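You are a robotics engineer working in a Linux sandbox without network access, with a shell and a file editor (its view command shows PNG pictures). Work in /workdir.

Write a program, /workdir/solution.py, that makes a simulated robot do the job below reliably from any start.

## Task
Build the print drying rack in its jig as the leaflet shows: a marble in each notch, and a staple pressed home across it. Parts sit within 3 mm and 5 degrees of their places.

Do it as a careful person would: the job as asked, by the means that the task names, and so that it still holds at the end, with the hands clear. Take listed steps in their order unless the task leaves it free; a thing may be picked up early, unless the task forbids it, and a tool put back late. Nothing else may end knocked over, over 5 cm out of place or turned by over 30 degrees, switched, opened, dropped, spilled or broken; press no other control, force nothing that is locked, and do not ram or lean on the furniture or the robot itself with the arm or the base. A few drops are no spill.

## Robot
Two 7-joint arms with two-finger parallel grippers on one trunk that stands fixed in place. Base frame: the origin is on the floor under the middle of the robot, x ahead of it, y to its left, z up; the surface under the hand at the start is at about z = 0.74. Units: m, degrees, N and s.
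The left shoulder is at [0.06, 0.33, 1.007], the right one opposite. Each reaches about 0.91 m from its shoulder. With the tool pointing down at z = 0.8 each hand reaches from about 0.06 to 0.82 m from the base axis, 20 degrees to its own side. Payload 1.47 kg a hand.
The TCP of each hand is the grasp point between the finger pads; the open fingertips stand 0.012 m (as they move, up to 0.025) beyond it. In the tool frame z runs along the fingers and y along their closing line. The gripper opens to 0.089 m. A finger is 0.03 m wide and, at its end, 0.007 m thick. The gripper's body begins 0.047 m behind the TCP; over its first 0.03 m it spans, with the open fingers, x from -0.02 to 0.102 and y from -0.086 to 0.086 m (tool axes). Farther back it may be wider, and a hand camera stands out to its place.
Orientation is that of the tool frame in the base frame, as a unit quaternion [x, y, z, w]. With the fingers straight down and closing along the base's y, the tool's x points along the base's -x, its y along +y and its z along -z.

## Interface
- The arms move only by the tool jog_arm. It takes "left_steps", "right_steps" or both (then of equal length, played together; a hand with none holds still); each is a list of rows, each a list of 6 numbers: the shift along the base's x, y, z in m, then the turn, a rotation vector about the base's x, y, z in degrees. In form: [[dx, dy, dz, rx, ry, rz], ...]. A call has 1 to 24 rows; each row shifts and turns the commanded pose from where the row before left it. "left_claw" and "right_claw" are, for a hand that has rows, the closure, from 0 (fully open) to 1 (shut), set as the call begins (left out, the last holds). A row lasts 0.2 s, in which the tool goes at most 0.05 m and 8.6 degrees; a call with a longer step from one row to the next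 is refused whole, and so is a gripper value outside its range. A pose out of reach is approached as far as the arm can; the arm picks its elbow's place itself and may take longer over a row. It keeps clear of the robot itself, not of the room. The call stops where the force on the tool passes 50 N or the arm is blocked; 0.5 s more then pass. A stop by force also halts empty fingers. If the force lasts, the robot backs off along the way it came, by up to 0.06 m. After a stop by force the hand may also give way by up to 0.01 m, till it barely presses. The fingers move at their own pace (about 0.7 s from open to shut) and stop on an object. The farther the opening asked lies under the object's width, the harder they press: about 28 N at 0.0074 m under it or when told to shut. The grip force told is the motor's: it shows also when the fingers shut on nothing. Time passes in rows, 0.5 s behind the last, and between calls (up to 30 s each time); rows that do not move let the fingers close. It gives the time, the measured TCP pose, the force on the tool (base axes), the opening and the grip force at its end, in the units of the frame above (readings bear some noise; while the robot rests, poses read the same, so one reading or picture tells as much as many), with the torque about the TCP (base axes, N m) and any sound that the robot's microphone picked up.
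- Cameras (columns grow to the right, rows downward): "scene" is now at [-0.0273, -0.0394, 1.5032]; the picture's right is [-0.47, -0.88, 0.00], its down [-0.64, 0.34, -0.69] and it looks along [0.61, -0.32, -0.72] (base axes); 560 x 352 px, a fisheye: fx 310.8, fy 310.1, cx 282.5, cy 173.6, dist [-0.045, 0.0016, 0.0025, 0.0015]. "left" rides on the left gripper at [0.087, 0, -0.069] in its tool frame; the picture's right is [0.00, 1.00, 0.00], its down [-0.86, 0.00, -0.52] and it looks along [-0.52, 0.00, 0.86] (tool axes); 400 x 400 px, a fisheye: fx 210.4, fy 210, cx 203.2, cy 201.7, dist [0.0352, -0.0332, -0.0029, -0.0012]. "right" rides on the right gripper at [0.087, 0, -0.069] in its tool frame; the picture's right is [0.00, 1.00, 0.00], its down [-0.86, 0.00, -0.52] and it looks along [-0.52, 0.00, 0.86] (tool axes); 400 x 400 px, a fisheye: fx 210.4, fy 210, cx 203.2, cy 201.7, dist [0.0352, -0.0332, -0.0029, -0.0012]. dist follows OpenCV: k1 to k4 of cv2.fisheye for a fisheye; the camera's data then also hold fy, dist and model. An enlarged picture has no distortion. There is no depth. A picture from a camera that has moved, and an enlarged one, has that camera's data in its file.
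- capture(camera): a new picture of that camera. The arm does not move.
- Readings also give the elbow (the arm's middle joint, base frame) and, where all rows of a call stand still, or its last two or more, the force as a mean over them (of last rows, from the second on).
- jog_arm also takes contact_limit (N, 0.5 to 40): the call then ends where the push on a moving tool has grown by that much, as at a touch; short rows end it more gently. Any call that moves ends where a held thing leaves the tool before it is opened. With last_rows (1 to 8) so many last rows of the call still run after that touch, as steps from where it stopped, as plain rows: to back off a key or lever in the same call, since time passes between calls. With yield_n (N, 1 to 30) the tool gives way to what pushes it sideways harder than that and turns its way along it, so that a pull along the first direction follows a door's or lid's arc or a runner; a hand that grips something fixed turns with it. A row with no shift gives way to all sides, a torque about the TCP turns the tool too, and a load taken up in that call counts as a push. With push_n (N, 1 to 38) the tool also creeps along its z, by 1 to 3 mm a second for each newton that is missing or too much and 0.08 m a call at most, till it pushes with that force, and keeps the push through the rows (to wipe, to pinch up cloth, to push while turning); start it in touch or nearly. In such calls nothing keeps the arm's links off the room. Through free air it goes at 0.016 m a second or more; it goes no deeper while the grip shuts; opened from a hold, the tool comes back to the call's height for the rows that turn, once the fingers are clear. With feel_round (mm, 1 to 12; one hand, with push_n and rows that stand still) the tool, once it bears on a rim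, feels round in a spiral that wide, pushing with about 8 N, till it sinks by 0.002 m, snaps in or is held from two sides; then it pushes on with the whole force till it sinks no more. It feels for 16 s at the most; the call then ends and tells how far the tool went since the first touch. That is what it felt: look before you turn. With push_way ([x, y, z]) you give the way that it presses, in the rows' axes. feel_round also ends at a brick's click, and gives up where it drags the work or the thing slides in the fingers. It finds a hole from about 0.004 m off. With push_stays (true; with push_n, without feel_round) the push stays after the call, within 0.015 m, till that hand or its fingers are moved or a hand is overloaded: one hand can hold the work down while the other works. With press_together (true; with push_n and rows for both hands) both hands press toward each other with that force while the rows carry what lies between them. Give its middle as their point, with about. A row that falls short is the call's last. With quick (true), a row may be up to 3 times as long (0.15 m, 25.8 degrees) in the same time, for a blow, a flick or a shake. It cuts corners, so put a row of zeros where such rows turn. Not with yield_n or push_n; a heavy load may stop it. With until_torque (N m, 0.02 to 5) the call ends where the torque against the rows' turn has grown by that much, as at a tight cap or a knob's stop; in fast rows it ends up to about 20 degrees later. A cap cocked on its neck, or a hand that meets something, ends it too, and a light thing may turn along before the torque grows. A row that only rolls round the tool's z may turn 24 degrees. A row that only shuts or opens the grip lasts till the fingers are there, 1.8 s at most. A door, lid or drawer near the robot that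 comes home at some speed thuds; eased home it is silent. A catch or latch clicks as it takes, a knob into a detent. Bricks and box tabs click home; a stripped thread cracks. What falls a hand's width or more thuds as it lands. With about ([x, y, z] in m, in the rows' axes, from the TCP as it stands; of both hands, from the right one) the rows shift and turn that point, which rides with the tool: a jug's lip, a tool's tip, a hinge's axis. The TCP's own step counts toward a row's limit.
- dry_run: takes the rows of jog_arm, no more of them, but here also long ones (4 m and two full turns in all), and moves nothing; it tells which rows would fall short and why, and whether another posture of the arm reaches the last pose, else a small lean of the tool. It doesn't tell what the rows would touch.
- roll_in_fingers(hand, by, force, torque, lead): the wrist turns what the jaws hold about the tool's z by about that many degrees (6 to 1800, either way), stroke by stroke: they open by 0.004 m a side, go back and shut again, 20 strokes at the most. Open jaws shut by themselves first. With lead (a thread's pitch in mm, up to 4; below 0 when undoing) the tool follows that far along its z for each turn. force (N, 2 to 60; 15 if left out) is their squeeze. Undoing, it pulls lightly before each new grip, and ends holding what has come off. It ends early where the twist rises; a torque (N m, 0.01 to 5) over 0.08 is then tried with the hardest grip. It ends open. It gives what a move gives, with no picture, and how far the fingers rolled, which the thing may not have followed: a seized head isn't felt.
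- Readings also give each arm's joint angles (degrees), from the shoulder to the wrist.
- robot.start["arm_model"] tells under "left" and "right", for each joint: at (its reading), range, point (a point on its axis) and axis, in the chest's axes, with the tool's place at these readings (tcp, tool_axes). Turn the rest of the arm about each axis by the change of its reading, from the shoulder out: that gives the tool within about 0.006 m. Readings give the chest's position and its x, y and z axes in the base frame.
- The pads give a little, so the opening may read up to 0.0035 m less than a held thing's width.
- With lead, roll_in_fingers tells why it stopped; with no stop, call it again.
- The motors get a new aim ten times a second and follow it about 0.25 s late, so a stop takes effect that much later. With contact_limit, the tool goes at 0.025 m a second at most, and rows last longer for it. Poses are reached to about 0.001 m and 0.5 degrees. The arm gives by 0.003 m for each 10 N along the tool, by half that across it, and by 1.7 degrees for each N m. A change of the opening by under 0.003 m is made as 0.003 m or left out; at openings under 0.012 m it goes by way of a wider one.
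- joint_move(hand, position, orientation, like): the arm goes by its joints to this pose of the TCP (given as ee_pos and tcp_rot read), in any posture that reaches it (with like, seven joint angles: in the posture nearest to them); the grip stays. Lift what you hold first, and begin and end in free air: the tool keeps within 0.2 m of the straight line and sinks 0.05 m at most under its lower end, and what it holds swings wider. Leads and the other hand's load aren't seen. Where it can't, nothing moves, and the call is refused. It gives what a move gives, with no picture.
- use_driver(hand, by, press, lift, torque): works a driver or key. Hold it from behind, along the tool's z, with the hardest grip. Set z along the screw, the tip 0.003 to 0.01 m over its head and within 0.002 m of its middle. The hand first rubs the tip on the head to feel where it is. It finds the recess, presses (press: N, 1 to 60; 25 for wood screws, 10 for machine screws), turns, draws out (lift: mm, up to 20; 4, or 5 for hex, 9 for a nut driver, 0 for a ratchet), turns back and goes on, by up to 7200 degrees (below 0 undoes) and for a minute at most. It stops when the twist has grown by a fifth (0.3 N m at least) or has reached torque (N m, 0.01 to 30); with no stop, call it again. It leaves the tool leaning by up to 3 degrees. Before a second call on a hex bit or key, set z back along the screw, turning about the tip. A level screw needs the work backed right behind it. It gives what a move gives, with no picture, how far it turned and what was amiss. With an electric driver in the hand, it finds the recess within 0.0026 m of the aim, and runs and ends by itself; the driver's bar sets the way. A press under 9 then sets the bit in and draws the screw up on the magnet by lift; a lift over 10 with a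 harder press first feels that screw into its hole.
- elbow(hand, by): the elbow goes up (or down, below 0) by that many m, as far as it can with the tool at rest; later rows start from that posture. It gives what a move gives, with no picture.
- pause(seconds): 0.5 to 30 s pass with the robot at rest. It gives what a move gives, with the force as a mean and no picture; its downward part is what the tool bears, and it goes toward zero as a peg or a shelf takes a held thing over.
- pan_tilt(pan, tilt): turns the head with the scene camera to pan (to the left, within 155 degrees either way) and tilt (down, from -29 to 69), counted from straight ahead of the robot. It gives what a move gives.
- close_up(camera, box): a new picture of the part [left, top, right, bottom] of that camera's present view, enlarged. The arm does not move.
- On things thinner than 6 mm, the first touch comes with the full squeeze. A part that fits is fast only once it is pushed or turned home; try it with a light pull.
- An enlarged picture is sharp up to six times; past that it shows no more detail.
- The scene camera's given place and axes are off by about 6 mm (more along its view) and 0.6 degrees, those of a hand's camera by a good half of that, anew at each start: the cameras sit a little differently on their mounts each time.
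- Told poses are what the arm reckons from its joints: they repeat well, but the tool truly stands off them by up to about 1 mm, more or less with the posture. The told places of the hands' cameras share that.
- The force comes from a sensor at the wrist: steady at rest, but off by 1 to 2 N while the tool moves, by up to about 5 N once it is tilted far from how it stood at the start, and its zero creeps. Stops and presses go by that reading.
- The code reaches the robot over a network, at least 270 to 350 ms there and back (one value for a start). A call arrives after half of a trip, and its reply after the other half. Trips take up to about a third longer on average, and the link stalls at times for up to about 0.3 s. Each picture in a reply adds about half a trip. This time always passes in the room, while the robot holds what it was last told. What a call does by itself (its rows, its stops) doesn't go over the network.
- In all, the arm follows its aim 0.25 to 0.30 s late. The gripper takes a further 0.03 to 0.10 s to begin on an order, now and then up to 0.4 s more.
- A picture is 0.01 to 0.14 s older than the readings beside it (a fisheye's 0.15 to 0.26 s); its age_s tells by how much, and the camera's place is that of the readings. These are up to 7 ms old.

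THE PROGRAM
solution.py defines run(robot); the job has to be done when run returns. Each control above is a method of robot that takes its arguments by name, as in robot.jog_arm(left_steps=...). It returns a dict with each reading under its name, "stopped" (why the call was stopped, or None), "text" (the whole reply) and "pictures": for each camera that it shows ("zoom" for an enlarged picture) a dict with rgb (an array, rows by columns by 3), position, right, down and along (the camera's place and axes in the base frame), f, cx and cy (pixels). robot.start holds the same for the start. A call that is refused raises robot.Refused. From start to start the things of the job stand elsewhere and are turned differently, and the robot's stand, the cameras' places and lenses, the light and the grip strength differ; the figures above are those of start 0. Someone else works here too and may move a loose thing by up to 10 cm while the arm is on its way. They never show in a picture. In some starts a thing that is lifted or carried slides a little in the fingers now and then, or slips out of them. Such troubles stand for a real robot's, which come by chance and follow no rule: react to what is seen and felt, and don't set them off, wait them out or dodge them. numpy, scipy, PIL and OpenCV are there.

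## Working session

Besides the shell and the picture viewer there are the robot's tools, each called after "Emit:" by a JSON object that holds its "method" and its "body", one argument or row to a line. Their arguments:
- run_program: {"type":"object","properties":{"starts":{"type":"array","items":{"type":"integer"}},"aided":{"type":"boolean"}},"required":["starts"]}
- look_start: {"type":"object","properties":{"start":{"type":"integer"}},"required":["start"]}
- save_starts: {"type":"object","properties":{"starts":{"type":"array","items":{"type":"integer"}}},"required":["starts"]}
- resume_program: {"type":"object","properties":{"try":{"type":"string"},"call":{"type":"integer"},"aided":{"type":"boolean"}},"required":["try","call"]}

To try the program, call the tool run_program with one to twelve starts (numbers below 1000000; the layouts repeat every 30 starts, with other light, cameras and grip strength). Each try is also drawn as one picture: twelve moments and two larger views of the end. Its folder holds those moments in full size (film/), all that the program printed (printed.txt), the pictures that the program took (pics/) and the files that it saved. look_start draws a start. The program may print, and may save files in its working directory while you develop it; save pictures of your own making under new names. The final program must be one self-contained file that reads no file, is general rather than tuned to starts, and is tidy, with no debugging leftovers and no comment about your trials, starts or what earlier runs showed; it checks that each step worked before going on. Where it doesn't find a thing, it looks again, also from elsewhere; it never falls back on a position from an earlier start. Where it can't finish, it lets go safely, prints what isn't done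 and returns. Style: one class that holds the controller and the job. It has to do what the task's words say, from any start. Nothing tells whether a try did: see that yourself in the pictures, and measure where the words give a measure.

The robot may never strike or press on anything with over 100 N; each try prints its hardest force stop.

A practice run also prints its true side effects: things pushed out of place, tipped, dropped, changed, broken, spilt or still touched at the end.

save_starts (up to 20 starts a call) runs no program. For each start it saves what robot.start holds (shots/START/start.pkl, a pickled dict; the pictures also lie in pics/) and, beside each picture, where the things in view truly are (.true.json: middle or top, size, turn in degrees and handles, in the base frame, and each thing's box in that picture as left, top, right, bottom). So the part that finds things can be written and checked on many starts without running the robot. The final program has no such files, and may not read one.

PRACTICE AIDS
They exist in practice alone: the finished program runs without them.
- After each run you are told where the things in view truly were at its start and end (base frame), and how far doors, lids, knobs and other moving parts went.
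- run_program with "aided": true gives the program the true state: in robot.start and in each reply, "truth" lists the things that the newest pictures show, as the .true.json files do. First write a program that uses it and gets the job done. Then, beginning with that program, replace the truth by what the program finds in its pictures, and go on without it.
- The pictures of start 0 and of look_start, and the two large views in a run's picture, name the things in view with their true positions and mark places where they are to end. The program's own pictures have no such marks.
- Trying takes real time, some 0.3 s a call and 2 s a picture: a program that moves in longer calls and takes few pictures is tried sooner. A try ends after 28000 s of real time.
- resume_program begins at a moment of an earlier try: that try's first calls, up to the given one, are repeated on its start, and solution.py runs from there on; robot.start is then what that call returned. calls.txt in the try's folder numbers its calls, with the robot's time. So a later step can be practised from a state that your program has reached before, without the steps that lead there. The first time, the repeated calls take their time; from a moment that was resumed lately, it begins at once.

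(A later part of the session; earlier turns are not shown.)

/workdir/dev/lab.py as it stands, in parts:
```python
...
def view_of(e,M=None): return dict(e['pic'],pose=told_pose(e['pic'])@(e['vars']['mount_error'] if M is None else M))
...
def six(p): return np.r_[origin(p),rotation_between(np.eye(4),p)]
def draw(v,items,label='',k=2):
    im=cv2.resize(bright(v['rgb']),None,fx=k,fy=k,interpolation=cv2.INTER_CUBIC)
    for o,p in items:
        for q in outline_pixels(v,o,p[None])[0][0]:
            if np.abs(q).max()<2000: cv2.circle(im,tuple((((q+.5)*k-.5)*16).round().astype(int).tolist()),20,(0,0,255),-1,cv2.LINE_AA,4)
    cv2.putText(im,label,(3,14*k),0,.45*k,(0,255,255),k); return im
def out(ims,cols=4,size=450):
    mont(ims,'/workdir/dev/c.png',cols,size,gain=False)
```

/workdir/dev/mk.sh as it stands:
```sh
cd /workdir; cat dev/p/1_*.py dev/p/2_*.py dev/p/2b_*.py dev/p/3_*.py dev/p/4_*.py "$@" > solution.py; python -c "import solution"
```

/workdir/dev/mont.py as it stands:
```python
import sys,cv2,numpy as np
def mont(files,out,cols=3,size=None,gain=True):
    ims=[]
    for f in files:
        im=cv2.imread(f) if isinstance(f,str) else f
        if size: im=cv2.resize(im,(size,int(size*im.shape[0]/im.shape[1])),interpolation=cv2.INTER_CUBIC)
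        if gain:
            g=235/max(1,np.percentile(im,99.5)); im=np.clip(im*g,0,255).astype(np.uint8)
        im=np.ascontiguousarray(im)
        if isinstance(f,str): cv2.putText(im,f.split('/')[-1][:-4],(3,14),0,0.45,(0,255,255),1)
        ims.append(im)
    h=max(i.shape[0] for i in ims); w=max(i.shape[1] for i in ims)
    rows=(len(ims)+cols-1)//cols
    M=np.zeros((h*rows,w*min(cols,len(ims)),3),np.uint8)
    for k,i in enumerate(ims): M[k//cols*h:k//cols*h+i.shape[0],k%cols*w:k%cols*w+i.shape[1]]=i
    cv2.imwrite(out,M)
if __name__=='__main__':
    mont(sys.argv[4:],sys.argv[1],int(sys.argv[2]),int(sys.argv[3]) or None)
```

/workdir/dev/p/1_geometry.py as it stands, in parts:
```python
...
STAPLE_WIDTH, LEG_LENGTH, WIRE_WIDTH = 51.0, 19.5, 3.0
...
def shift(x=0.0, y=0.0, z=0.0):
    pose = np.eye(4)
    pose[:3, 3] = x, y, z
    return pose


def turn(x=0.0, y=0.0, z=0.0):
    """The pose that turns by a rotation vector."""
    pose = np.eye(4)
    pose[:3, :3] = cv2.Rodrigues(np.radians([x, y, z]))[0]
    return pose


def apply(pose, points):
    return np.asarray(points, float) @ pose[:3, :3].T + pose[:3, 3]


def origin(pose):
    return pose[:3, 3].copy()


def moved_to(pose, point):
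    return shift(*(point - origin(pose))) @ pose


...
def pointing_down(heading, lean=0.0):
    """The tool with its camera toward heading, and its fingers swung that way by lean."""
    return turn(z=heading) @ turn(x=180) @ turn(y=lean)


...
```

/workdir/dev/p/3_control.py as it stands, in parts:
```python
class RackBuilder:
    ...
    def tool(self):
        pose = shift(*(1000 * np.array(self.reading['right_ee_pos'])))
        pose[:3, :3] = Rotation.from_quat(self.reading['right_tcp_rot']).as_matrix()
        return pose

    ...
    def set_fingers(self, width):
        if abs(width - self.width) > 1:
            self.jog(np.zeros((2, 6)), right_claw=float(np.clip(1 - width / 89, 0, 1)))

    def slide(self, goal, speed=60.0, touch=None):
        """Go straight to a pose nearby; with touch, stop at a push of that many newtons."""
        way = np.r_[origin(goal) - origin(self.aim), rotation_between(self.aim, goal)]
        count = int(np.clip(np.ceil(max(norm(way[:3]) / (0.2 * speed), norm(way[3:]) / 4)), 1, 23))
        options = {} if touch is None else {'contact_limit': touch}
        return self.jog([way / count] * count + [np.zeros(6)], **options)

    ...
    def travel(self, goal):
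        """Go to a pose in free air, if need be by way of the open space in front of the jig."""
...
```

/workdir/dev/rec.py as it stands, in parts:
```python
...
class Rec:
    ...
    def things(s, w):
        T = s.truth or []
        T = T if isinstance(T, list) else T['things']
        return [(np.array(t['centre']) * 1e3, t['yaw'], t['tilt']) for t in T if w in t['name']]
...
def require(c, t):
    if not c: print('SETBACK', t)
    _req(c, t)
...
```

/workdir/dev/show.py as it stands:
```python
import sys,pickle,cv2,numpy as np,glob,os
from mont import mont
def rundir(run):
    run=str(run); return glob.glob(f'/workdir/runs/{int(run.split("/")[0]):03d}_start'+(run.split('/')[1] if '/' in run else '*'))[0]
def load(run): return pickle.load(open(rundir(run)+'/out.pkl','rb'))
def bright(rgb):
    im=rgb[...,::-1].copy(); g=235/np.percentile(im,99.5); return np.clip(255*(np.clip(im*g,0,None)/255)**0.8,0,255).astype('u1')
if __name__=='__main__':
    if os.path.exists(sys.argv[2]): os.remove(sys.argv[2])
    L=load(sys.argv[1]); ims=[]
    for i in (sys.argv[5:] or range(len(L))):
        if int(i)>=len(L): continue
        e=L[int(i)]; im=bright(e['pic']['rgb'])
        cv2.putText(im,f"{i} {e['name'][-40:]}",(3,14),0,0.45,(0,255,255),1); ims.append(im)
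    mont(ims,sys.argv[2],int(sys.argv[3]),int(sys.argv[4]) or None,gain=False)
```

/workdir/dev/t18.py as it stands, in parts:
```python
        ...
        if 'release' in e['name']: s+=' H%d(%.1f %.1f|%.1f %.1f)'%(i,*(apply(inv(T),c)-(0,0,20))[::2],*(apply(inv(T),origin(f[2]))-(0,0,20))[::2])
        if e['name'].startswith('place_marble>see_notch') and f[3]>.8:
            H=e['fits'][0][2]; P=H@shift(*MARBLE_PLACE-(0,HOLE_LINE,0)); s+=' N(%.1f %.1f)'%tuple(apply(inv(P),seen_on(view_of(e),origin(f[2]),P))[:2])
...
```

```bash
cd /workdir/dev; cat > e10.py <<'E'


class Aided(RackBuilder):
    dropped=(); md=0
    def see_staple(s,guess,*a):
        st=super().see_staple(guess,*a); T=s.robot.things('staple')
        if T:
            x=min(T,key=lambda t:norm(t[0]-origin(guess)))
            print('SEEN true',apply(inv(s.jig),x[0]),x[1:],'est',None if st is None else (apply(st,(0,0,-9))-x[0],np.degrees(np.arccos(st[2,2])).round()))
        return st
    def release_marble(s,point,heading):
        s.md+=1
        if s.md not in (1,4): return super().release_marble(point,heading)
        rng=np.random.default_rng(int(abs(s.tool[0,3])*100)); f=np.clip(rng.uniform(-0.5,1),0,1)
        p=(1-f)*origin(s.tool)+f*(point+(0,0,45)); s.travel(moved_to(s.tool if f<0.5 else s.jig@pointing_down(heading),p)); s.set_fingers(30); s.set_fingers(10); print('DROP marble',f)
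        require(0,'m')
    def insert_staple(s,holes,held):
        if len(s.fitted) in s.dropped: return super().insert_staple(holes,held)
        s.dropped+=(len(s.fitted),); rng=np.random.default_rng(int(abs(s.tool[0,3])*100)); f=np.clip(rng.uniform(-1,1.1),0,1)
        p=(1-f)*origin(s.tool)+f*origin(holes@shift(z=LEG_LENGTH+20)@inv(held)); lean=rng.choice([8,15,-8])
        s.travel(moved_to(s.jig,p+rng.uniform(-8,8,3)*(1,1,0)+(0,0,8))@pointing_down(270+rng.uniform(-35,35),lean)@turn(x=rng.uniform(-10,10))); s.set_fingers(62); s.set_fingers(35); print('DROP',f,lean)
        require(0,'dropped')
SETBACKS = 5
E
bash mk.sh dev/e10.py dev/rec.py; cat > dl.sh <<'E'
for d in /workdir/runs/$1_start${2:-*}; do echo == $d; grep -h "^DROP\|^SEEN\|SETBACK\|FIT see_staple\|stroke>slide.*STOP\|snap\|Error" $d/log.txt | sed 's/array//g; s/np.float64//g; s/  */ /g; s/.*stroke>slide.*/stroke/; s/ at \[.*//; s/.*heard.*snap.*/snap/; s/ FIT see_staple [0-9]* \([0-9.]*\).*/\1/; s/\(DROP[a-z ]* [0-9].[0-9]\)[0-9]*/\1/; s/[()]//g; s/SEEN true//; s/SETBACK dropped//' | cut -c1-130 | head -${3:-40} | tr '\n' ';' ; echo; done
E
```

```text
(no output)
```

Emit:
{"method": "run_program", "body": {
  "starts": [43,60,64,67,71,62,72,84],
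  "aided": true
}}

```text
start 43: the program ran to its end; ended at 643 s after 460 calls; force stops 0; side effects: none; picture: runs/032_start43/film.png
truly, at the start (base frame, m): notched rail middle [0.366, -0.233, 0.753], turned -89.0 degrees; blue marble middle [0.575, -0.479, 0.75], turned -140.0 degrees; blue marble middle [0.523, -0.165, 0.759], turned 7.0 degrees; blue marble middle [0.517, -0.283, 0.759], turned 128.0 degrees; wire staple middle [0.45, -0.005, 0.757], turned -90.0 degrees; wire staple middle [0.495, -0.005, 0.757], turned -90.0 degrees; wire staple middle [0.54, -0.005, 0.757], turned -90.0 degrees; blue bundle middle [0.515, 0.105, 0.748], turned 0.0 degrees; white sample box right front ear middle [0.428, 0.187, 0.741], turned to -0.0 degrees (shut 90.0, open 0.0); white sample box right side middle [0.515, 0.187, 0.741], turned to 0.0 degrees (shut 90.0, open 0.0); white sample box right back ear middle [0.603, 0.187, 0.741], turned to 0.0 degrees (shut 90.0, open 0.0); white sample box front wall middle [0.427, 0.34, 0.741], turned to -0.0 degrees (shut 90.0, open 0.0); white sample box right lid wing middle [0.69, 0.199, 0.741], turned to 0.0 degrees (shut 90.0, open 0.0); white sample box wall top middle [0.397, 0.34, 0.741], turned to -0.0 degrees (shut 90.0, open 0.0); white sample box middle [0.515, 0.34, 0.741], turned -90.0 degrees; white sample box inner wall middle [0.368, 0.34, 0.741], turned to -0.0 degrees (shut 90.0, open 0.0)
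truly, at the end (base frame, m): notched rail middle [0.534, -0.205, 0.762], turned -90.0 degrees; blue marble middle [0.702, -0.482, 0.75], turned -139.0 degrees; blue marble middle [0.532, -0.201, 0.763], turned -77.0 degrees; blue marble middle [0.532, -0.277, 0.763], turned 171.0 degrees; wire staple middle [0.45, -0.005, 0.757], turned -90.0 degrees; wire staple middle [0.495, -0.005, 0.757], turned -90.0 degrees; wire staple middle [0.54, -0.005, 0.757], turned -90.0 degrees; white sample box inner wall middle [0.368, 0.34, 0.741], turned to -0.0 degrees (shut 90.0, open 0.0); white sample box wall top middle [0.397, 0.34, 0.741], turned to -0.0 degrees (shut 90.0, open 0.0); white sample box front wall middle [0.427, 0.34, 0.741], turned to -0.0 degrees (shut 90.0, open 0.0); white sample box right front ear middle [0.428, 0.187, 0.741], turned to -0.0 degrees (shut 90.0, open 0.0); white sample box middle [0.515, 0.34, 0.741], turned -90.0 degrees; white sample box right side middle [0.515, 0.187, 0.741], turned to 0.0 degrees (shut 90.0, open 0.0); blue bundle middle [0.515, 0.105, 0.748], turned 0.0 degrees; white sample box left front ear middle [0.428, 0.493, 0.741], turned to -0.0 degrees (shut 90.0, open 0.0); white sample box back wall middle [0.604, 0.34, 0.741], turned to -0.0 degrees (shut 90.0, open 0.0)
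truly, parts that move: white sample box right front ear turns from 90 (shut) to 0 (open) degrees: -0 at the start, -0 to -0 on the way, -0 at the end; white sample box right side turns from 90 (shut) to 0 (open) degrees: 0 at the start, 0 to 0 on the way, 0 at the end; white sample box right back ear turns from 90 (shut) to 0 (open) degrees: 0 at the start, 0 to 0 on the way, 0 at the end; white sample box front wall turns from 90 (shut) to 0 (open) degrees: -0 at the start, -0 to -0 on the way, -0 at the end; white sample box right lid wing turns from 90 (shut) to 0 (open) degrees: 0 at the start, 0 to 0 on the way, 0 at the end; white sample box wall top turns from 90 (shut) to 0 (open) degrees: -0 at the start, -0 to -0 on the way, -0 at the end; white sample box inner wall turns from 90 (shut) to 0 (open) degrees: -0 at the start, -0 to -0 on the way, -0 at the end; white sample box left front ear turns from 90 (shut) to 0 (open) degrees: -0 at the start, -0 to -0 on the way, -0 at the end
460;643.2;m;m;no loose marble was found;no loose marble was found;no loose marble was found;no loose marble was found;no loose marble was found; as no loose marble was found. Not done: the left marble, the right staple, the middle staple, the left staple, the last check.

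start 60: the program ran to its end; ended at 337 s after 175 calls; force stops 0; side effects: none; picture: runs/032_start60/film.png
truly, at the start (base frame, m): notched rail middle [0.437, -0.226, 0.753], turned 58.0 degrees; blue marble middle [0.646, -0.314, 0.75], turned -158.0 degrees; blue marble middle [0.604, -0.108, 0.759], turned -129.0 degrees; blue marble middle [0.609, -0.212, 0.759], turned 47.0 degrees; wire staple middle [0.5, -0.005, 0.757], turned -90.0 degrees; wire staple middle [0.545, -0.005, 0.757], turned -90.0 degrees; wire staple middle [0.59, -0.005, 0.757], turned -90.0 degrees; white sample box right front ear middle [0.478, 0.187, 0.741], turned to -0.0 degrees (shut 90.0, open 0.0); blue bundle middle [0.565, 0.105, 0.748], turned 0.0 degrees; white sample box right side middle [0.565, 0.187, 0.741], turned to 0.0 degrees (shut 90.0, open 0.0); drying rack leaflet middle [0.798, -0.248, 0.873], turned -96.0 degrees
truly, at the end (base frame, m): notched rail middle [0.585, -0.205, 0.762], turned -90.0 degrees; blue marble middle [0.646, -0.314, 0.75], turned -158.0 degrees; blue marble middle [0.546, -0.487, 0.75], turned -86.0 degrees; blue marble middle [0.584, -0.278, 0.763], turned 46.0 degrees; wire staple middle [0.5, -0.005, 0.757], turned -90.0 degrees; wire staple middle [0.545, -0.005, 0.757], turned -90.0 degrees; drying rack leaflet middle [0.798, -0.248, 0.873], turned -96.0 degrees; white sample box inner wall middle [0.418, 0.34, 0.741], turned to -0.0 degrees (shut 90.0, open 0.0); white sample box wall top middle [0.447, 0.34, 0.741], turned to -0.0 degrees (shut 90.0, open 0.0); white sample box front wall middle [0.477, 0.34, 0.741], turned to -0.0 degrees (shut 90.0, open 0.0); white sample box right front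 ear middle [0.478, 0.187, 0.741], turned to -0.0 degrees (shut 90.0, open 0.0); white sample box middle [0.565, 0.34, 0.741], turned -90.0 degrees; white sample box right side middle [0.565, 0.187, 0.741], turned to 0.0 degrees (shut 90.0, open 0.0); blue bundle middle [0.565, 0.105, 0.748], turned 0.0 degrees; white sample box left front ear middle [0.478, 0.493, 0.741], turned to -0.0 degrees (shut 90.0, open 0.0); white sample box back wall middle [0.653, 0.34, 0.741], turned to -0.0 degrees (shut 90.0, open 0.0)
truly, parts that move: white sample box right front ear turns from 90 (shut) to 0 (open) degrees: -0 at the start, -0 to -0 on the way, -0 at the end; white sample box right side turns from 90 (shut) to 0 (open) degrees: 0 at the start, 0 to 0 on the way, 0 at the end; white sample box inner wall turns from 90 (shut) to 0 (open) degrees: -0 at the start, -0 to -0 on the way, -0 at the end; white sample box wall top turns from 90 (shut) to 0 (open) degrees: -0 at the start, -0 to -0 on the way, -0 at the end; white sample box front wall turns from 90 (shut) to 0 (open) degrees: -0 at the start, -0 to -0 on the way, -0 at the end; white sample box left front ear turns from 90 (shut) to 0 (open) degrees: -0 at the start, -0 to -0 on the way, -0 at the end; white sample box back wall turns from 90 (shut) to 0 (open) degrees: -0 at the start, -0 to -0 on the way, -0 at the end; white sample box right back ear turns from 90 (shut) to 0 (open) degrees: 0 at the start, 0 to 0 on the way, 0 at the end
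175;336.8;m;m;the fingers cannot get at a part;the fingers cannot get at a part;the fingers cannot get at a part;the fingers cannot get at a part;the fingers cannot get at a part; as the fingers cannot get at a part. Not done: the middle marble, the left marble, the right staple, the middle staple, the left staple, the last check.

start 64: the program ran to its end; ended at 1709 s after 945 calls; force stops 0; side effects: none; picture: runs/032_start64/film.png
truly, at the start (base frame, m): notched rail middle [0.471, -0.261, 0.753], turned -95.0 degrees; blue marble middle [0.647, -0.215, 0.75], turned -9.0 degrees; blue marble middle [0.414, -0.472, 0.75], turned 87.0 degrees; blue marble middle [0.572, -0.24, 0.759], turned -35.0 degrees; wire staple middle [0.545, -0.055, 0.757], turned -90.0 degrees; blue bundle middle [0.565, 0.055, 0.748], turned 0.0 degrees; white sample box right front ear middle [0.478, 0.137, 0.741], turned to -0.0 degrees (shut 90.0, open 0.0); white sample box right side middle [0.565, 0.137, 0.741], turned to 0.0 degrees (shut 90.0, open 0.0)
truly, at the end (base frame, m): notched rail middle [0.585, -0.255, 0.762], turned -90.0 degrees; blue marble middle [0.583, -0.176, 0.763], turned 81.0 degrees; blue marble middle [0.582, -0.329, 0.763], turned -93.0 degrees; blue marble middle [0.584, -0.251, 0.763], turned 114.0 degrees; wire staple middle [0.516, -0.095, 0.753], turned -113.0 degrees; wire staple middle [0.545, -0.055, 0.757], turned -90.0 degrees; wire staple middle [0.59, -0.055, 0.757], turned -90.0 degrees; blue bundle middle [0.565, 0.055, 0.748], turned 0.0 degrees; white sample box right side middle [0.565, 0.137, 0.741], turned to 0.0 degrees (shut 90.0, open 0.0); white sample box right back ear middle [0.653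, 0.137, 0.741], turned to 0.0 degrees (shut 90.0, open 0.0); white sample box right front ear middle [0.478, 0.137, 0.741], turned to -0.0 degrees (shut 90.0, open 0.0); white sample box right lid wing middle [0.739, 0.149, 0.741], turned to 0.0 degrees (shut 90.0, open 0.0); white sample box inner wall middle [0.418, 0.29, 0.741], turned to -0.0 degrees (shut 90.0, open 0.0); white sample box wall top middle [0.447, 0.29, 0.741], turned to -0.0 degrees (shut 90.0, open 0.0); white sample box front wall middle [0.477, 0.29, 0.741], turned to -0.0 degrees (shut 90.0, open 0.0); drying rack leaflet middle [0.841, -0.271, 0.873], turned -76.0 degrees
truly, parts that move: white sample box right front ear turns from 90 (shut) to 0 (open) degrees: -0 at the start, -0 to -0 on the way, -0 at the end; white sample box right side turns from 90 (shut) to 0 (open) degrees: 0 at the start, 0 to 0 on the way, 0 at the end; white sample box inner wall turns from 90 (shut) to 0 (open) degrees: -0 at the start, -0 to -0 on the way, -0 at the end; white sample box wall top turns from 90 (shut) to 0 (open) degrees: -0 at the start, -0 to -0 on the way, -0 at the end; white sample box front wall turns from 90 (shut) to 0 (open) degrees: -0 at the start, -0 to -0 on the way, -0 at the end; white sample box left front ear turns from 90 (shut) to 0 (open) degrees: -0 at the start, -0 to -0 on the way, -0 at the end; white sample box left side turns from 90 (shut) to 0 (open) degrees: 0 at the start, 0 to 0 on the way, 0 at the end; white sample box back wall turns from 90 (shut) to 0 (open) degrees: -0 at the start, -0 to -0 on the way, -0 at the end
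945;1708.7;m;m;dropped; as a staple is lost. Not done: the right staple, the middle staple, the left staple, the last check.

start 67: the program ran to its end; ended at 1275 s after 635 calls; force stops 0; side effects: none; picture: runs/032_start67/film.png
truly, at the start (base frame, m): notched rail middle [0.474, -0.308, 0.753], turned 87.0 degrees; blue marble middle [0.568, -0.545, 0.75], turned -21.0 degrees; blue marble middle [0.599, -0.263, 0.759], turned -15.0 degrees; blue marble middle [0.571, -0.436, 0.75], turned -164.0 degrees; wire staple middle [0.55, -0.105, 0.757], turned -90.0 degrees; wire staple middle [0.595, -0.105, 0.757], turned -90.0 degrees; wire staple middle [0.64, -0.105, 0.757], turned -90.0 degrees; white sample box right front ear middle [0.528, 0.087, 0.741], turned to -0.0 degrees (shut 90.0, open 0.0); blue bundle middle [0.615, 0.005, 0.748], turned 0.0 degrees; white sample box right side middle [0.615, 0.087, 0.741], turned to 0.0 degrees (shut 90.0, open 0.0); white sample box right back ear middle [0.703, 0.087, 0.741], turned to 0.0 degrees (shut 90.0, open 0.0); white sample box wall top middle [0.497, 0.24, 0.741], turned to -0.0 degrees (shut 90.0, open 0.0); white sample box inner wall middle [0.468, 0.24, 0.741], turned to -0.0 degrees (shut 90.0, open 0.0); white sample box front wall middle [0.527, 0.24, 0.741], turned to -0.0 degrees (shut 90.0, open 0.0); white sample box middle [0.615, 0.24, 0.741], turned -90.0 degrees; drying rack leaflet middle [0.798, -0.345, 0.873], turned -92.0 degrees
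truly, at the end (base frame, m): notched rail middle [0.635, -0.305, 0.762], turned -90.0 degrees; blue marble middle [0.633, -0.303, 0.763], turned 69.0 degrees; blue marble middle [0.633, -0.379, 0.763], turned -16.0 degrees; blue marble middle [0.633, -0.226, 0.763], turned -74.0 degrees; wire staple middle [0.632, -0.381, 0.768], turned 90.0 degrees; wire staple middle [0.632, -0.305, 0.768], turned -90.0 degrees; wire staple middle [0.632, -0.229, 0.768], turned -90.0 degrees; drying rack leaflet middle [0.798, -0.345, 0.873], turned -92.0 degrees; white sample box inner wall middle [0.468, 0.24, 0.741], turned to -0.0 degrees (shut 90.0, open 0.0); white sample box wall top middle [0.497, 0.24, 0.741], turned to -0.0 degrees (shut 90.0, open 0.0); blue bundle middle [0.615, 0.005, 0.748], turned 0.0 degrees; white sample box front wall middle [0.527, 0.24, 0.741], turned to -0.0 degrees (shut 90.0, open 0.0); white sample box left front ear middle [0.528, 0.393, 0.741], turned to -0.0 degrees (shut 90.0, open 0.0); white sample box right front ear middle [0.528, 0.087, 0.741], turned to -0.0 degrees (shut 90.0, open 0.0); white sample box middle [0.615, 0.24, 0.741], turned -90.0 degrees; white sample box left side middle [0.615, 0.393, 0.741], turned to 0.0 degrees (shut 90.0, open 0.0)
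truly, parts that move: white sample box right front ear turns from 90 (shut) to 0 (open) degrees: -0 at the start, -0 to -0 on the way, -0 at the end; white sample box right side turns from 90 (shut) to 0 (open) degrees: 0 at the start, 0 to 0 on the way, 0 at the end; white sample box right back ear turns from 90 (shut) to 0 (open) degrees: 0 at the start, 0 to 0 on the way, 0 at the end; white sample box wall top turns from 90 (shut) to 0 (open) degrees: -0 at the start, -0 to -0 on the way, -0 at the end; white sample box inner wall turns from 90 (shut) to 0 (open) degrees: -0 at the start, -0 to -0 on the way, -0 at the end; white sample box front wall turns from 90 (shut) to 0 (open) degrees: -0 at the start, -0 to -0 on the way, -0 at the end; white sample box left front ear turns from 90 (shut) to 0 (open) degrees: -0 at the start, -0 to -0 on the way, -0 at the end; white sample box left side turns from 90 (shut) to 0 (open) degrees: 0 at the start, 0 to 0 on the way, 0 at the end
635;1275.2;m;m;dropped;dropped;the arm was stopped on its way;dropped;a fallen staple did not stay in the fingers;the arm was stopped on its way;the arm was stopped on its way

start 71: the program ran to its end; ended at 370 s after 175 calls; force stops 0; side effects: none; picture: runs/032_start71/film.png
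truly, at the start (base frame, m): notched rail middle [0.39, -0.239, 0.753], turned -70.0 degrees; blue marble middle [0.52, -0.314, 0.759], turned 41.0 degrees; blue marble middle [0.527, -0.099, 0.759], turned -51.0 degrees; blue marble middle [0.61, -0.214, 0.75], turned -46.0 degrees; wire staple middle [0.45, -0.005, 0.757], turned -90.0 degrees; wire staple middle [0.495, -0.005, 0.757], turned -90.0 degrees; wire staple middle [0.54, -0.005, 0.757], turned -90.0 degrees; blue bundle middle [0.515, 0.105, 0.748], turned 0.0 degrees; white sample box right front ear middle [0.428, 0.187, 0.741], turned to -0.0 degrees (shut 90.0, open 0.0); white sample box right side middle [0.515, 0.187, 0.741], turned to 0.0 degrees (shut 90.0, open 0.0); white sample box right back ear middle [0.603, 0.187, 0.741], turned to 0.0 degrees (shut 90.0, open 0.0); white sample box front wall middle [0.427, 0.34, 0.741], turned to -0.0 degrees (shut 90.0, open 0.0); white sample box wall top middle [0.397, 0.34, 0.741], turned to -0.0 degrees (shut 90.0, open 0.0); white sample box middle [0.515, 0.34, 0.741], turned -90.0 degrees; white sample box inner wall middle [0.368, 0.34, 0.741], turned to -0.0 degrees (shut 90.0, open 0.0); white sample box right lid wing middle [0.689, 0.199, 0.741], turned to 0.0 degrees (shut 90.0, open 0.0)
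truly, at the end (base frame, m): notched rail middle [0.535, -0.204, 0.762], turned -90.0 degrees; blue marble middle [0.491, -0.36, 0.75], turned -95.0 degrees; blue marble middle [0.525, -0.275, 0.763], turned -158.0 degrees; blue marble middle [0.61, -0.214, 0.75], turned -46.0 degrees; wire staple middle [0.45, -0.005, 0.757], turned -90.0 degrees; wire staple middle [0.495, -0.005, 0.757], turned -90.0 degrees; wire staple middle [0.54, -0.005, 0.757], turned -90.0 degrees; drying rack leaflet middle [0.779, -0.123, 0.873], turned -92.0 degrees; white sample box inner wall middle [0.368, 0.34, 0.741], turned to -0.0 degrees (shut 90.0, open 0.0); white sample box wall top middle [0.397, 0.34, 0.741], turned to -0.0 degrees (shut 90.0, open 0.0); white sample box front wall middle [0.427, 0.34, 0.741], turned to -0.0 degrees (shut 90.0, open 0.0); white sample box right front ear middle [0.428, 0.187, 0.741], turned to -0.0 degrees (shut 90.0, open 0.0); blue bundle middle [0.515, 0.105, 0.748], turned 0.0 degrees; white sample box middle [0.515, 0.34, 0.741], turned -90.0 degrees; white sample box right side middle [0.515, 0.187, 0.741], turned to 0.0 degrees (shut 90.0, open 0.0); white sample box left front ear middle [0.428, 0.493, 0.741], turned to -0.0 degrees (shut 90.0, open 0.0)
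truly, parts that move: white sample box right front ear turns from 90 (shut) to 0 (open) degrees: -0 at the start, -0 to -0 on the way, -0 at the end; white sample box right side turns from 90 (shut) to 0 (open) degrees: 0 at the start, 0 to 0 on the way, 0 at the end; white sample box right back ear turns from 90 (shut) to 0 (open) degrees: 0 at the start, 0 to 0 on the way, 0 at the end; white sample box front wall turns from 90 (shut) to 0 (open) degrees: -0 at the start, -0 to -0 on the way, -0 at the end; white sample box wall top turns from 90 (shut) to 0 (open) degrees: -0 at the start, -0 to -0 on the way, -0 at the end; white sample box inner wall turns from 90 (shut) to 0 (open) degrees: -0 at the start, -0 to -0 on the way, -0 at the end; white sample box right lid wing turns from 90 (shut) to 0 (open) degrees: 0 at the start, 0 to 0 on the way, 0 at the end; white sample box left front ear turns from 90 (shut) to 0 (open) degrees: -0 at the start, -0 to -0 on the way, -0 at the end
175;369.7;m;m;the fingers cannot get at a part;the fingers cannot get at a part;the fingers cannot get at a part;the fingers cannot get at a part; as the fingers cannot get at a part. Not done: the right marble, the middle marble, the left marble, the right staple, the middle staple, the left staple, the last check.

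start 62: the program ran to its end; ended at 540 s after 393 calls; force stops 0; side effects: none; picture: runs/032_start62/film.png
truly, at the start (base frame, m): notched rail middle [0.506, -0.19, 0.753], turned -94.0 degrees; blue marble middle [0.744, -0.453, 0.75], turned -53.0 degrees; blue marble middle [0.624, -0.202, 0.75], turned 178.0 degrees; blue marble middle [0.607, -0.472, 0.75], turned 112.0 degrees; wire staple middle [0.645, -0.005, 0.757], turned -90.0 degrees; wire staple middle [0.69, -0.005, 0.757], turned -90.0 degrees; white sample box right front ear middle [0.578, 0.187, 0.741], turned to -0.0 degrees (shut 90.0, open 0.0); blue bundle middle [0.665, 0.105, 0.748], turned 0.0 degrees; white sample box right side middle [0.665, 0.187, 0.741], turned to 0.0 degrees (shut 90.0, open 0.0); white sample box inner wall middle [0.518, 0.34, 0.741], turned to -0.0 degrees (shut 90.0, open 0.0); white sample box wall top middle [0.547, 0.34, 0.741], turned to -0.0 degrees (shut 90.0, open 0.0); white sample box front wall middle [0.577, 0.34, 0.741], turned to -0.0 degrees (shut 90.0, open 0.0); white sample box right back ear middle [0.753, 0.187, 0.741], turned to 0.0 degrees (shut 90.0, open 0.0); white sample box middle [0.665, 0.34, 0.741], turned -90.0 degrees
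truly, at the end (base frame, m): notched rail middle [0.684, -0.205, 0.762], turned -90.0 degrees; blue marble middle [0.744, -0.453, 0.75], turned -53.0 degrees; blue marble middle [0.682, -0.279, 0.763], turned -91.0 degrees; blue marble middle [0.683, -0.203, 0.763], turned -68.0 degrees; wire staple middle [0.6, -0.005, 0.757], turned -90.0 degrees; wire staple middle [0.645, -0.005, 0.757], turned -90.0 degrees; wire staple middle [0.69, -0.005, 0.757], turned -90.0 degrees; blue bundle middle [0.665, 0.105, 0.748], turned 0.0 degrees; white sample box right side middle [0.665, 0.187, 0.741], turned to 0.0 degrees (shut 90.0, open 0.0); white sample box right front ear middle [0.578, 0.187, 0.741], turned to -0.0 degrees (shut 90.0, open 0.0); white sample box right back ear middle [0.753, 0.187, 0.741], turned to 0.0 degrees (shut 90.0, open 0.0); white sample box right lid wing middle [0.84, 0.199, 0.741], turned to 0.0 degrees (shut 90.0, open 0.0); white sample box middle [0.665, 0.34, 0.741], turned -90.0 degrees; white sample box front wall middle [0.577, 0.34, 0.741], turned to -0.0 degrees (shut 90.0, open 0.0); white sample box back wall middle [0.754, 0.34, 0.741], turned to -0.0 degrees (shut 90.0, open 0.0); white sample box wall top middle [0.547, 0.34, 0.741], turned to -0.0 degrees (shut 90.0, open 0.0)
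truly, parts that move: white sample box right front ear turns from 90 (shut) to 0 (open) degrees: -0 at the start, -0 to -0 on the way, -0 at the end; white sample box right side turns from 90 (shut) to 0 (open) degrees: 0 at the start, 0 to 0 on the way, 0 at the end; white sample box inner wall turns from 90 (shut) to 0 (open) degrees: -0 at the start, -0 to -0 on the way, -0 at the end; white sample box wall top turns from 90 (shut) to 0 (open) degrees: -0 at the start, -0 to -0 on the way, -0 at the end; white sample box front wall turns from 90 (shut) to 0 (open) degrees: -0 at the start, -0 to -0 on the way, -0 at the end; white sample box right back ear turns from 90 (shut) to 0 (open) degrees: 0 at the start, 0 to 0 on the way, 0 at the end; white sample box left front ear turns from 90 (shut) to 0 (open) degrees: -0 at the start, -0 to -0 on the way, -0 at the end; white sample box right lid wing turns from 90 (shut) to 0 (open) degrees: 0 at the start, 0 to 0 on the way, 0 at the end
393;539.5;m;no loose marble was found;a marble is no longer where it was;no loose marble was found;no loose marble was found;a marble is no longer where it was; as a marble is no longer where it was. Not done: the left marble, the right staple, the middle staple, the left staple, the last check.

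start 72: the program ran to its end; ended at 1215 s after 542 calls; force stops 0; side effects: none; picture: runs/032_start72/film.png
truly, at the start (base frame, m): notched rail middle [0.312, -0.181, 0.753], turned -100.0 degrees; blue marble middle [0.304, -0.39, 0.75], turned -66.0 degrees; blue marble middle [0.56, -0.118, 0.75], turned 95.0 degrees; blue marble middle [0.526, -0.383, 0.75], turned -63.0 degrees; wire staple middle [0.35, -0.005, 0.757], turned -90.0 degrees; wire staple middle [0.395, -0.005, 0.757], turned -90.0 degrees; wire staple middle [0.44, -0.005, 0.757], turned -90.0 degrees; blue bundle middle [0.415, 0.105, 0.748], turned 0.0 degrees; drying rack leaflet middle [0.69, -0.24, 0.873], turned -81.0 degrees; white sample box right side middle [0.415, 0.187, 0.741], turned to 0.0 degrees (shut 90.0, open 0.0); white sample box right front ear middle [0.328, 0.187, 0.741], turned to -0.0 degrees (shut 90.0, open 0.0); white sample box right back ear middle [0.503, 0.187, 0.741], turned to 0.0 degrees (shut 90.0, open 0.0); white sample box right lid wing middle [0.589, 0.199, 0.741], turned to 0.0 degrees (shut 90.0, open 0.0); white sample box middle [0.415, 0.34, 0.741], turned -90.0 degrees
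truly, at the end (base frame, m): notched rail middle [0.435, -0.205, 0.762], turned -90.0 degrees; blue marble middle [0.433, -0.202, 0.763], turned 9.0 degrees; blue marble middle [0.433, -0.127, 0.763], turned 170.0 degrees; blue marble middle [0.432, -0.279, 0.763], turned 176.0 degrees; wire staple middle [0.432, -0.281, 0.768], turned -90.0 degrees; wire staple middle [0.432, -0.205, 0.768], turned 90.0 degrees; wire staple middle [0.432, -0.13, 0.769], turned 90.0 degrees; blue bundle middle [0.415, 0.105, 0.748], turned 0.0 degrees; drying rack leaflet middle [0.69, -0.24, 0.873], turned -81.0 degrees; white sample box middle [0.415, 0.34, 0.741], turned -90.0 degrees; white sample box front wall middle [0.327, 0.34, 0.741], turned to -0.0 degrees (shut 90.0, open 0.0); white sample box right side middle [0.415, 0.187, 0.741], turned to 0.0 degrees (shut 90.0, open 0.0); white sample box right front ear middle [0.328, 0.187, 0.741], turned to -0.0 degrees (shut 90.0, open 0.0); white sample box wall top middle [0.297, 0.34, 0.741], turned to -0.0 degrees (shut 90.0, open 0.0); white sample box inner wall middle [0.268, 0.34, 0.741], turned to -0.0 degrees (shut 90.0, open 0.0); white sample box back wall middle [0.503, 0.34, 0.741], turned to -0.0 degrees (shut 90.0, open 0.0)
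truly, parts that move: white sample box right side turns from 90 (shut) to 0 (open) degrees: 0 at the start, 0 to 0 on the way, 0 at the end; white sample box right front ear turns from 90 (shut) to 0 (open) degrees: -0 at the start, -0 to -0 on the way, -0 at the end; white sample box right back ear turns from 90 (shut) to 0 (open) degrees: 0 at the start, 0 to 0 on the way, 0 at the end; white sample box right lid wing turns from 90 (shut) to 0 (open) degrees: 0 at the start, 0 to 0 on the way, 0 at the end; white sample box front wall turns from 90 (shut) to 0 (open) degrees: -0 at the start, -0 to -0 on the way, -0 at the end; white sample box wall top turns from 90 (shut) to 0 (open) degrees: -0 at the start, -0 to -0 on the way, -0 at the end; white sample box inner wall turns from 90 (shut) to 0 (open) degrees: -0 at the start, -0 to -0 on the way, -0 at the end; white sample box back wall turns from 90 (shut) to 0 (open) degrees: -0 at the start, -0 to -0 on the way, -0 at the end
535;1215.2;m;m;dropped;dropped;a staple did not stay on the dimple block;dropped;the arm has no clear way;the arm has no clear way;the arm has no clear way;the arm has no clear way; as the arm has no clear way. Not done: the left staple, the last check.

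start 84: the program ran to its end; ended at 503 s after 324 calls; force stops 0; side effects: br marble1 on the floor; picture: runs/032_start84/film.png
truly, at the start (base frame, m): notched rail middle [0.514, -0.102, 0.753], turned -96.0 degrees; blue marble middle [0.623, -0.394, 0.764], turned 56.0 degrees; blue marble middle [0.501, -0.38, 0.75], turned 55.0 degrees; blue marble middle [0.604, -0.124, 0.75], turned 10.0 degrees; wire staple middle [0.6, -0.005, 0.757], turned -90.0 degrees; white sample box right front ear middle [0.578, 0.187, 0.741], turned to -0.0 degrees (shut 90.0, open 0.0); blue bundle middle [0.665, 0.105, 0.748], turned 0.0 degrees; white sample box right side middle [0.665, 0.187, 0.741], turned to 0.0 degrees (shut 90.0, open 0.0); white sample box inner wall middle [0.518, 0.34, 0.741], turned to -0.0 degrees (shut 90.0, open 0.0); white sample box wall top middle [0.547, 0.34, 0.741], turned to -0.0 degrees (shut 90.0, open 0.0); white sample box front wall middle [0.577, 0.34, 0.741], turned to -0.0 degrees (shut 90.0, open 0.0); white sample box middle [0.665, 0.34, 0.741], turned -90.0 degrees; white sample box right back ear middle [0.753, 0.187, 0.741], turned to 0.0 degrees (shut 90.0, open 0.0)
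truly, at the end (base frame, m): notched rail middle [0.684, -0.204, 0.762], turned -90.0 degrees; blue marble middle [0.683, -0.278, 0.763], turned 116.0 degrees; blue marble middle [-0.019, -0.292, 0.01], turned 77.0 degrees; blue marble middle [0.682, -0.202, 0.763], turned 70.0 degrees; wire staple middle [0.6, -0.005, 0.757], turned -90.0 degrees; wire staple middle [0.645, -0.005, 0.757], turned -90.0 degrees; wire staple middle [0.69, -0.005, 0.757], turned -90.0 degrees; drying rack leaflet middle [0.842, -0.209, 0.873], turned -91.0 degrees; white sample box inner wall middle [0.518, 0.34, 0.741], turned to -0.0 degrees (shut 90.0, open 0.0); white sample box wall top middle [0.547, 0.34, 0.741], turned to -0.0 degrees (shut 90.0, open 0.0); white sample box front wall middle [0.577, 0.34, 0.741], turned to -0.0 degrees (shut 90.0, open 0.0); white sample box right front ear middle [0.578, 0.187, 0.741], turned to -0.0 degrees (shut 90.0, open 0.0); blue bundle middle [0.665, 0.105, 0.748], turned 0.0 degrees; white sample box middle [0.665, 0.34, 0.741], turned -90.0 degrees; white sample box right side middle [0.665, 0.187, 0.741], turned to 0.0 degrees (shut 90.0, open 0.0); white sample box left front ear middle [0.578, 0.493, 0.741], turned to -0.0 degrees (shut 90.0, open 0.0)
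truly, parts that move: white sample box right front ear turns from 90 (shut) to 0 (open) degrees: -0 at the start, -0 to -0 on the way, -0 at the end; white sample box right side turns from 90 (shut) to 0 (open) degrees: 0 at the start, 0 to 0 on the way, 0 at the end; white sample box inner wall turns from 90 (shut) to 0 (open) degrees: -0 at the start, -0 to -0 on the way, -0 at the end; white sample box wall top turns from 90 (shut) to 0 (open) degrees: -0 at the start, -0 to -0 on the way, -0 at the end; white sample box front wall turns from 90 (shut) to 0 (open) degrees: -0 at the start, -0 to -0 on the way, -0 at the end; white sample box right back ear turns from 90 (shut) to 0 (open) degrees: 0 at the start, 0 to 0 on the way, 0 at the end; white sample box left front ear turns from 90 (shut) to 0 (open) degrees: -0 at the start, -0 to -0 on the way, -0 at the end; white sample box right lid wing turns from 90 (shut) to 0 (open) degrees: 0 at the start, 0 to 0 on the way, 0 at the end
324;502.8;m;no loose marble was found;no loose marble was found;no loose marble was found;no loose marble was found;no loose marble was found; as no loose marble was found. Not done: the left marble, the right staple, the middle staple, the left staple, the last check.
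```

```bash
cd /workdir/dev; awk '/no loose marble/{c++} c<2' ../runs/032_start62/log.txt | grep -v "swing\|find_rail\|slide" | tail -75 | sed 's/  */ /g; s/place_marble>//; s/ \[-\?0\. -\?0\. -\?0\.\]//' | cut -c1-110 | awk '{printf "%s%s", $0, (NR%2?" | ":"\n")}'
```

```text
 FIT find_marble 72 0.5 [ 4.3 2.8 -19.5] at [581.5 80.1 776.6] |  FIT find_marble 72 0.51 [-1. -0.5 -3.2] at [582.5 92.1 765.3]
 FIT find_marble 72 0.5 [ 0.4 0.9 -21.1] at [581.4 78.8 777.5] | #308 pic205 survey>overviews>look
#309 pic206 survey>see_marble>look_at |  FIT find_marble 72 0.69 [ 1.5 1.2 -5. ] at [658.7 90. 764.5]
 FIT find_marble 72 0.78 [ 1. 1.1 -20.8] at [658.7 76.7 773.2] |  FIT find_marble 72 0.69 [-0.5 -0.8 -5. ] at [658.7 90. 764.5]
 FIT find_marble 72 0.78 [ -0.9 -0.9 -20.7] at [658.7 76.8 773.1] | #311 pic207 survey>overviews>look
#312 pic208 survey>see_marble>look_at |  FIT find_marble 72 0.51 [-0.5 -1.7 -5. ] at [754.6 91.9 765.1]
 FIT find_marble 72 0.53 [ -0.3 -1.9 -16.5] at [751. 86. 774.2] |  FIT find_marble 72 0.51 [-1.5 -0.7 -5. ] [ 0. -0. -0.] at [754.6 92. 765.1]
 FIT find_marble 72 0.53 [ -1.3 -1. -17.6] [ 0. -0. -0.] at [750.6 85.4 775.1] | #313 pic209 survey>see_marble>look_at
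 FIT find_marble 72 0.3 [-1. 0.4 5. ] at [660.6 94. 756.4] |  FIT find_marble 72 0.33 [-1.1 0.6 11.4] at [660.9 97.4 751. ]
 FIT find_marble 72 0.3 [-1. 1.4 5. ] at [660.6 94. 756.4] |  FIT find_marble 72 0.33 [-1.1 1.6 11.2] at [660.9 97.3 751.2]
#314 pic210 survey>see_marble>look_at |  FIT find_marble 72 0.43 [ 1.2 -1.8 -3.4] [ 0. 0. -0.] at [586.6 92. 764.1]
 FIT find_marble 72 0.44 [ 0.8 -1. 23.7] [ 0. 0. -0.] at [581.1 106.5 742. ] |  FIT find_marble 72 0.43 [ 1.2 -0.8 -3.4] at [586.6 92. 764.1]
 FIT find_marble 72 0.44 [ 0.8 0.1 23.8] at [581.1 106.6 741.9] | #315 pic211 survey>see_marble>look_at
 FIT find_marble 72 0.37 [ 1.3 0.9 -5. ] at [612. 88.9 764.2] |  FIT find_marble 72 0.37 [ 2.2 -1.1 25. ] at [610.1 107.4 740.7]
 FIT find_marble 72 0.36 [-0.7 1.9 -5. ] [ 0. -0. 0.] at [612. 88.9 764.2] |  FIT find_marble 72 0.37 [ 0.1 -0. 25. ] [ 0. -0. 0.] at [610.1 107.4 740.6]
#317 pic212 survey>overviews>look | #318 pic213 survey>see_marble>look_at
 FIT find_marble 72 0.51 [-5.3 3.3 -0.9] at [755.6 94. 765.7] |  FIT find_marble 72 0.5 [ -4.2 3.4 -24.8] at [751.6 75.9 780.8]
 FIT find_marble 72 0.51 [-2.3 1.4 -0.6] [ 0. -0. 0.] at [755.6 94.2 765.6] |  FIT find_marble 72 0.5 [ -1.4 1.5 -24.9] [ 0. -0. 0.] at [751.6 75.7 780.9]
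#319 pic214 survey>see_marble>look_at |  FIT find_marble 72 0.45 [-0.4 2.9 5. ] [ 0. 0. -0.] at [660.3 94.8 758.5]
 FIT find_marble 72 0.48 [ -1.2 2.2 -21.2] [ 0. 0. -0.] at [663.3 76. 776.5] |  FIT find_marble 72 0.45 [ 3.6 -0.1 5. ] at [660.3 94.8 758.5]
 FIT find_marble 72 0.47 [ 2.5 -0.6 -21.8] at [663.3 75.5 776.9] | #320 pic215 survey>see_marble>look_at
 FIT find_marble 72 0.5 [-1. 0.4 4.9] at [611.3 94.8 758.4] |  FIT find_marble 72 0.5 [-1. 0.4 4.1] at [611.4 94.2 759. ]
 FIT find_marble 72 0.5 [ 4. -0.6 4.8] at [611.3 94.7 758.5] |  FIT find_marble 72 0.5 [ 4. -0.6 4.8] at [611.3 94.7 758.5]
#321 pic216 survey>see_marble>look_at |  FIT find_marble 72 0.46 [-8. -0. 4.1] at [588.4 99.1 763.5]
 FIT find_marble 72 0.47 [-0.4 0.9 25. ] at [580.1 108.7 745.2] |  FIT find_marble 72 0.47 [-6.1 -1. 5. ] at [588.2 99.8 763. ]
 FIT find_marble 72 0.47 [ 1.7 -0.2 25. ] at [580.1 108.7 745.2] | #323 pic217 survey>overviews>look
#324 pic218 survey>see_marble>look_at |  FIT find_marble 72 0.47 [ 6.6 -0.4 -5. ] [ 0. -0. -0.] at [603.7 94.4 768.2]
 FIT find_marble 72 0.46 [ 3.2 -0.4 -23.3] [ 0. -0. -0.] at [599.2 78.7 777.1] |  FIT find_marble 72 0.47 [ 3.7 -0.4 -5. ] at [603.7 94.4 768.3]
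 FIT find_marble 72 0.46 [ 3.5 -0.6 -12.2] at [601.5 89. 772.4] | #325 pic219 survey>see_marble>look_at
 FIT find_marble 72 0.45 [3.2 0.6 4.9] [ 0. -0. -0.] at [660.1 98.1 760.4] |  FIT find_marble 72 0.47 [ 3.5 1. -13.2] [ 0. -0. -0.] at [653. 85.6 771.3]
 FIT find_marble 72 0.45 [-3.9 0.6 5. ] at [660.1 98.2 760.3] |  FIT find_marble 72 0.46 [ -3.4 1. -14.4] at [652.6 84.6 771.9]
#326 pic220 survey>see_marble>look_at |  FIT find_marble 72 0.53 [3.2 0.6 5. ] [ 0. -0. -0.] at [583.3 98.4 760.2]
 FIT find_marble 72 0.47 [ 3.5 1.1 -18.8] [ 0. -0. -0.] at [577.9 80.9 775.4] |  FIT find_marble 72 0.53 [-2.8 -0.4 5. ] [ 0. 0. -0.] at [583.3 98.4 760.2]
 FIT find_marble 72 0.47 [ -2.2 0.2 -19.4] [ 0. 0. -0.] at [577.8 80.4 775.8] | #327 pic221 survey>see_marble>look_at
 FIT find_marble 72 0.43 [ 3.7 -2.3 5. ] at [752.5 98.8 759.2] |  FIT find_marble 72 0.45 [ 4.8 -3.3 -25. ] at [734.5 80.9 775.2]
 FIT find_marble 72 0.43 [-0.3 -0.3 5. ] [ 0. -0. -0.] at [752.5 98.8 759.2] |  FIT find_marble 72 0.45 [ 1. -1.4 -25. ] [ 0. -0. -0.] at [734.4 80.9 775.2]
#328 pic222 survey>see_marble>look_at |  FIT find_marble 72 0.23 [ 4.4 -0.8 -5. ] [ 0. -0. -0.] at [699.2 91.5 766.1]
 FIT find_marble 72 0.22 [ 3.6 3. -21. ] [ 0. -0. -0.] at [694.7 79.5 776.5] | 
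```

```bash
cd /workdir/dev; grep "FIT find_marble" ../runs/032_start62/log.txt | awk '$4>0.75' | sed 's/  */ /g; s/ FIT find_marble 72 //; s/\[.*at//' | uniq -w4 | tr '\n' ';' | cut -c1-1500; cat > t32.py <<'E'
from lab import *
ims=[]
for r in ('32/62','32/43'):
    L=load(r); E=[e for e in L if e['name'].endswith('survey>overviews>look')][-7:]
    for e in E[:4]:
        v=view_of(e); T=[t[0] for t in things(e,'marble')]
        ims.append(draw(v,[],str([t.round().tolist() for t in T if t[2]<755])))
    print(six(inv(e['vars']['jig'])@e['vars']['leaflet']))
out(ims,4,450)
E
python t32.py
```

```text
0.94  [ 623.1 -202. 756.1];1.23  [ 624.1 -201.2 748.6];0.93  [ 623.1 -202. 756.1];1.23  [ 624. -201.3 749. ];0.89  [ 606.6 -466. 757.3];1.12  [ 607.3 -478.9 742. ];0.89  [ 606.6 -466. 757.3];1.12  [ 607.3 -478.9 742. ];0.76  [658.8 74.6 774.4];1.14  [ 740.6 -450.2 757.2];1.24  [ 741.8 -452. 753.6];1.14  [ 740.6 -450.2 757.2];1.24  [ 741.7 -451.9 753.8];0.94  [ 623. -202.3 756. ];1.18  [ 623.9 -201.6 749.6];0.94  [ 623. -202.3 756. ];1.18  [ 623.9 -201.5 749.6];0.95  [ 606.7 -466.2 756.6];1.15  [ 607.4 -479.4 741.6];0.95  [ 606.7 -466.2 756.6];1.15  [ 607.3 -479.4 741.6];1.16  [ 740.3 -449.9 757.4];1.24  [ 741.6 -451.8 753.5];1.16  [ 740.3 -449.9 757.4];1.24  [ 741.7 -452. 753.2];0.94  [ 623. -202.2 756. ];1.2  [ 623.9 -201.5 750. ];0.94  [ 623. -202.2 756. ];1.2  [ 623.9 -201.4 750. ];0.92  [ 606.5 -466.4 756.8];1.15  [ 607.2 -479.4 741.6];0.92  [ 606.5 -466.4 756.8];1.15  [ 607.1 -479.4 741.6];1.75  [ 607.3 -472.5 751.3];0.93  [ 623. -202. 756.];1.24  [ 623.9 -201.4 749.6];0.93  [ 623.1 -202.1 756. ];1.24  [ 623.9 -201.4 749.6];0.99  [ 620.8 -434.1 739.4];1.53  [ 624.5 -203. 751.3];1.21  [ 682.9 -269.3 807.1];1.35  [ 682.9 -268.5 806.4];1.24  [ 682.9 -269.2 807. ];1.35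  [ 682.9 -268.5 806.4];1.82  [ 682.1 -279.5 765.6];1.83  [ 682. -279.5 765.5];0.92  [ 621.1 -434.1 739.4];1.52  [ 681.3 -277.9 765.3];1.53  [ 681.2 -277.9 765.7];1.52  [ 681.3 -277.9 765.3];1.53  [ 681.2 -277.9 765.6];1.0  [ 620.4 -427.4 751.7];1.08  [ 683. -210.2 804.7];1.42  [ 683. -211.8 806.2];1.09  [ 683.
[-59.18 107.92   0.   -27.95   2.12  -8.52]
[ 16.5  137.76   0.   -27.99   0.96  -3.86]
```

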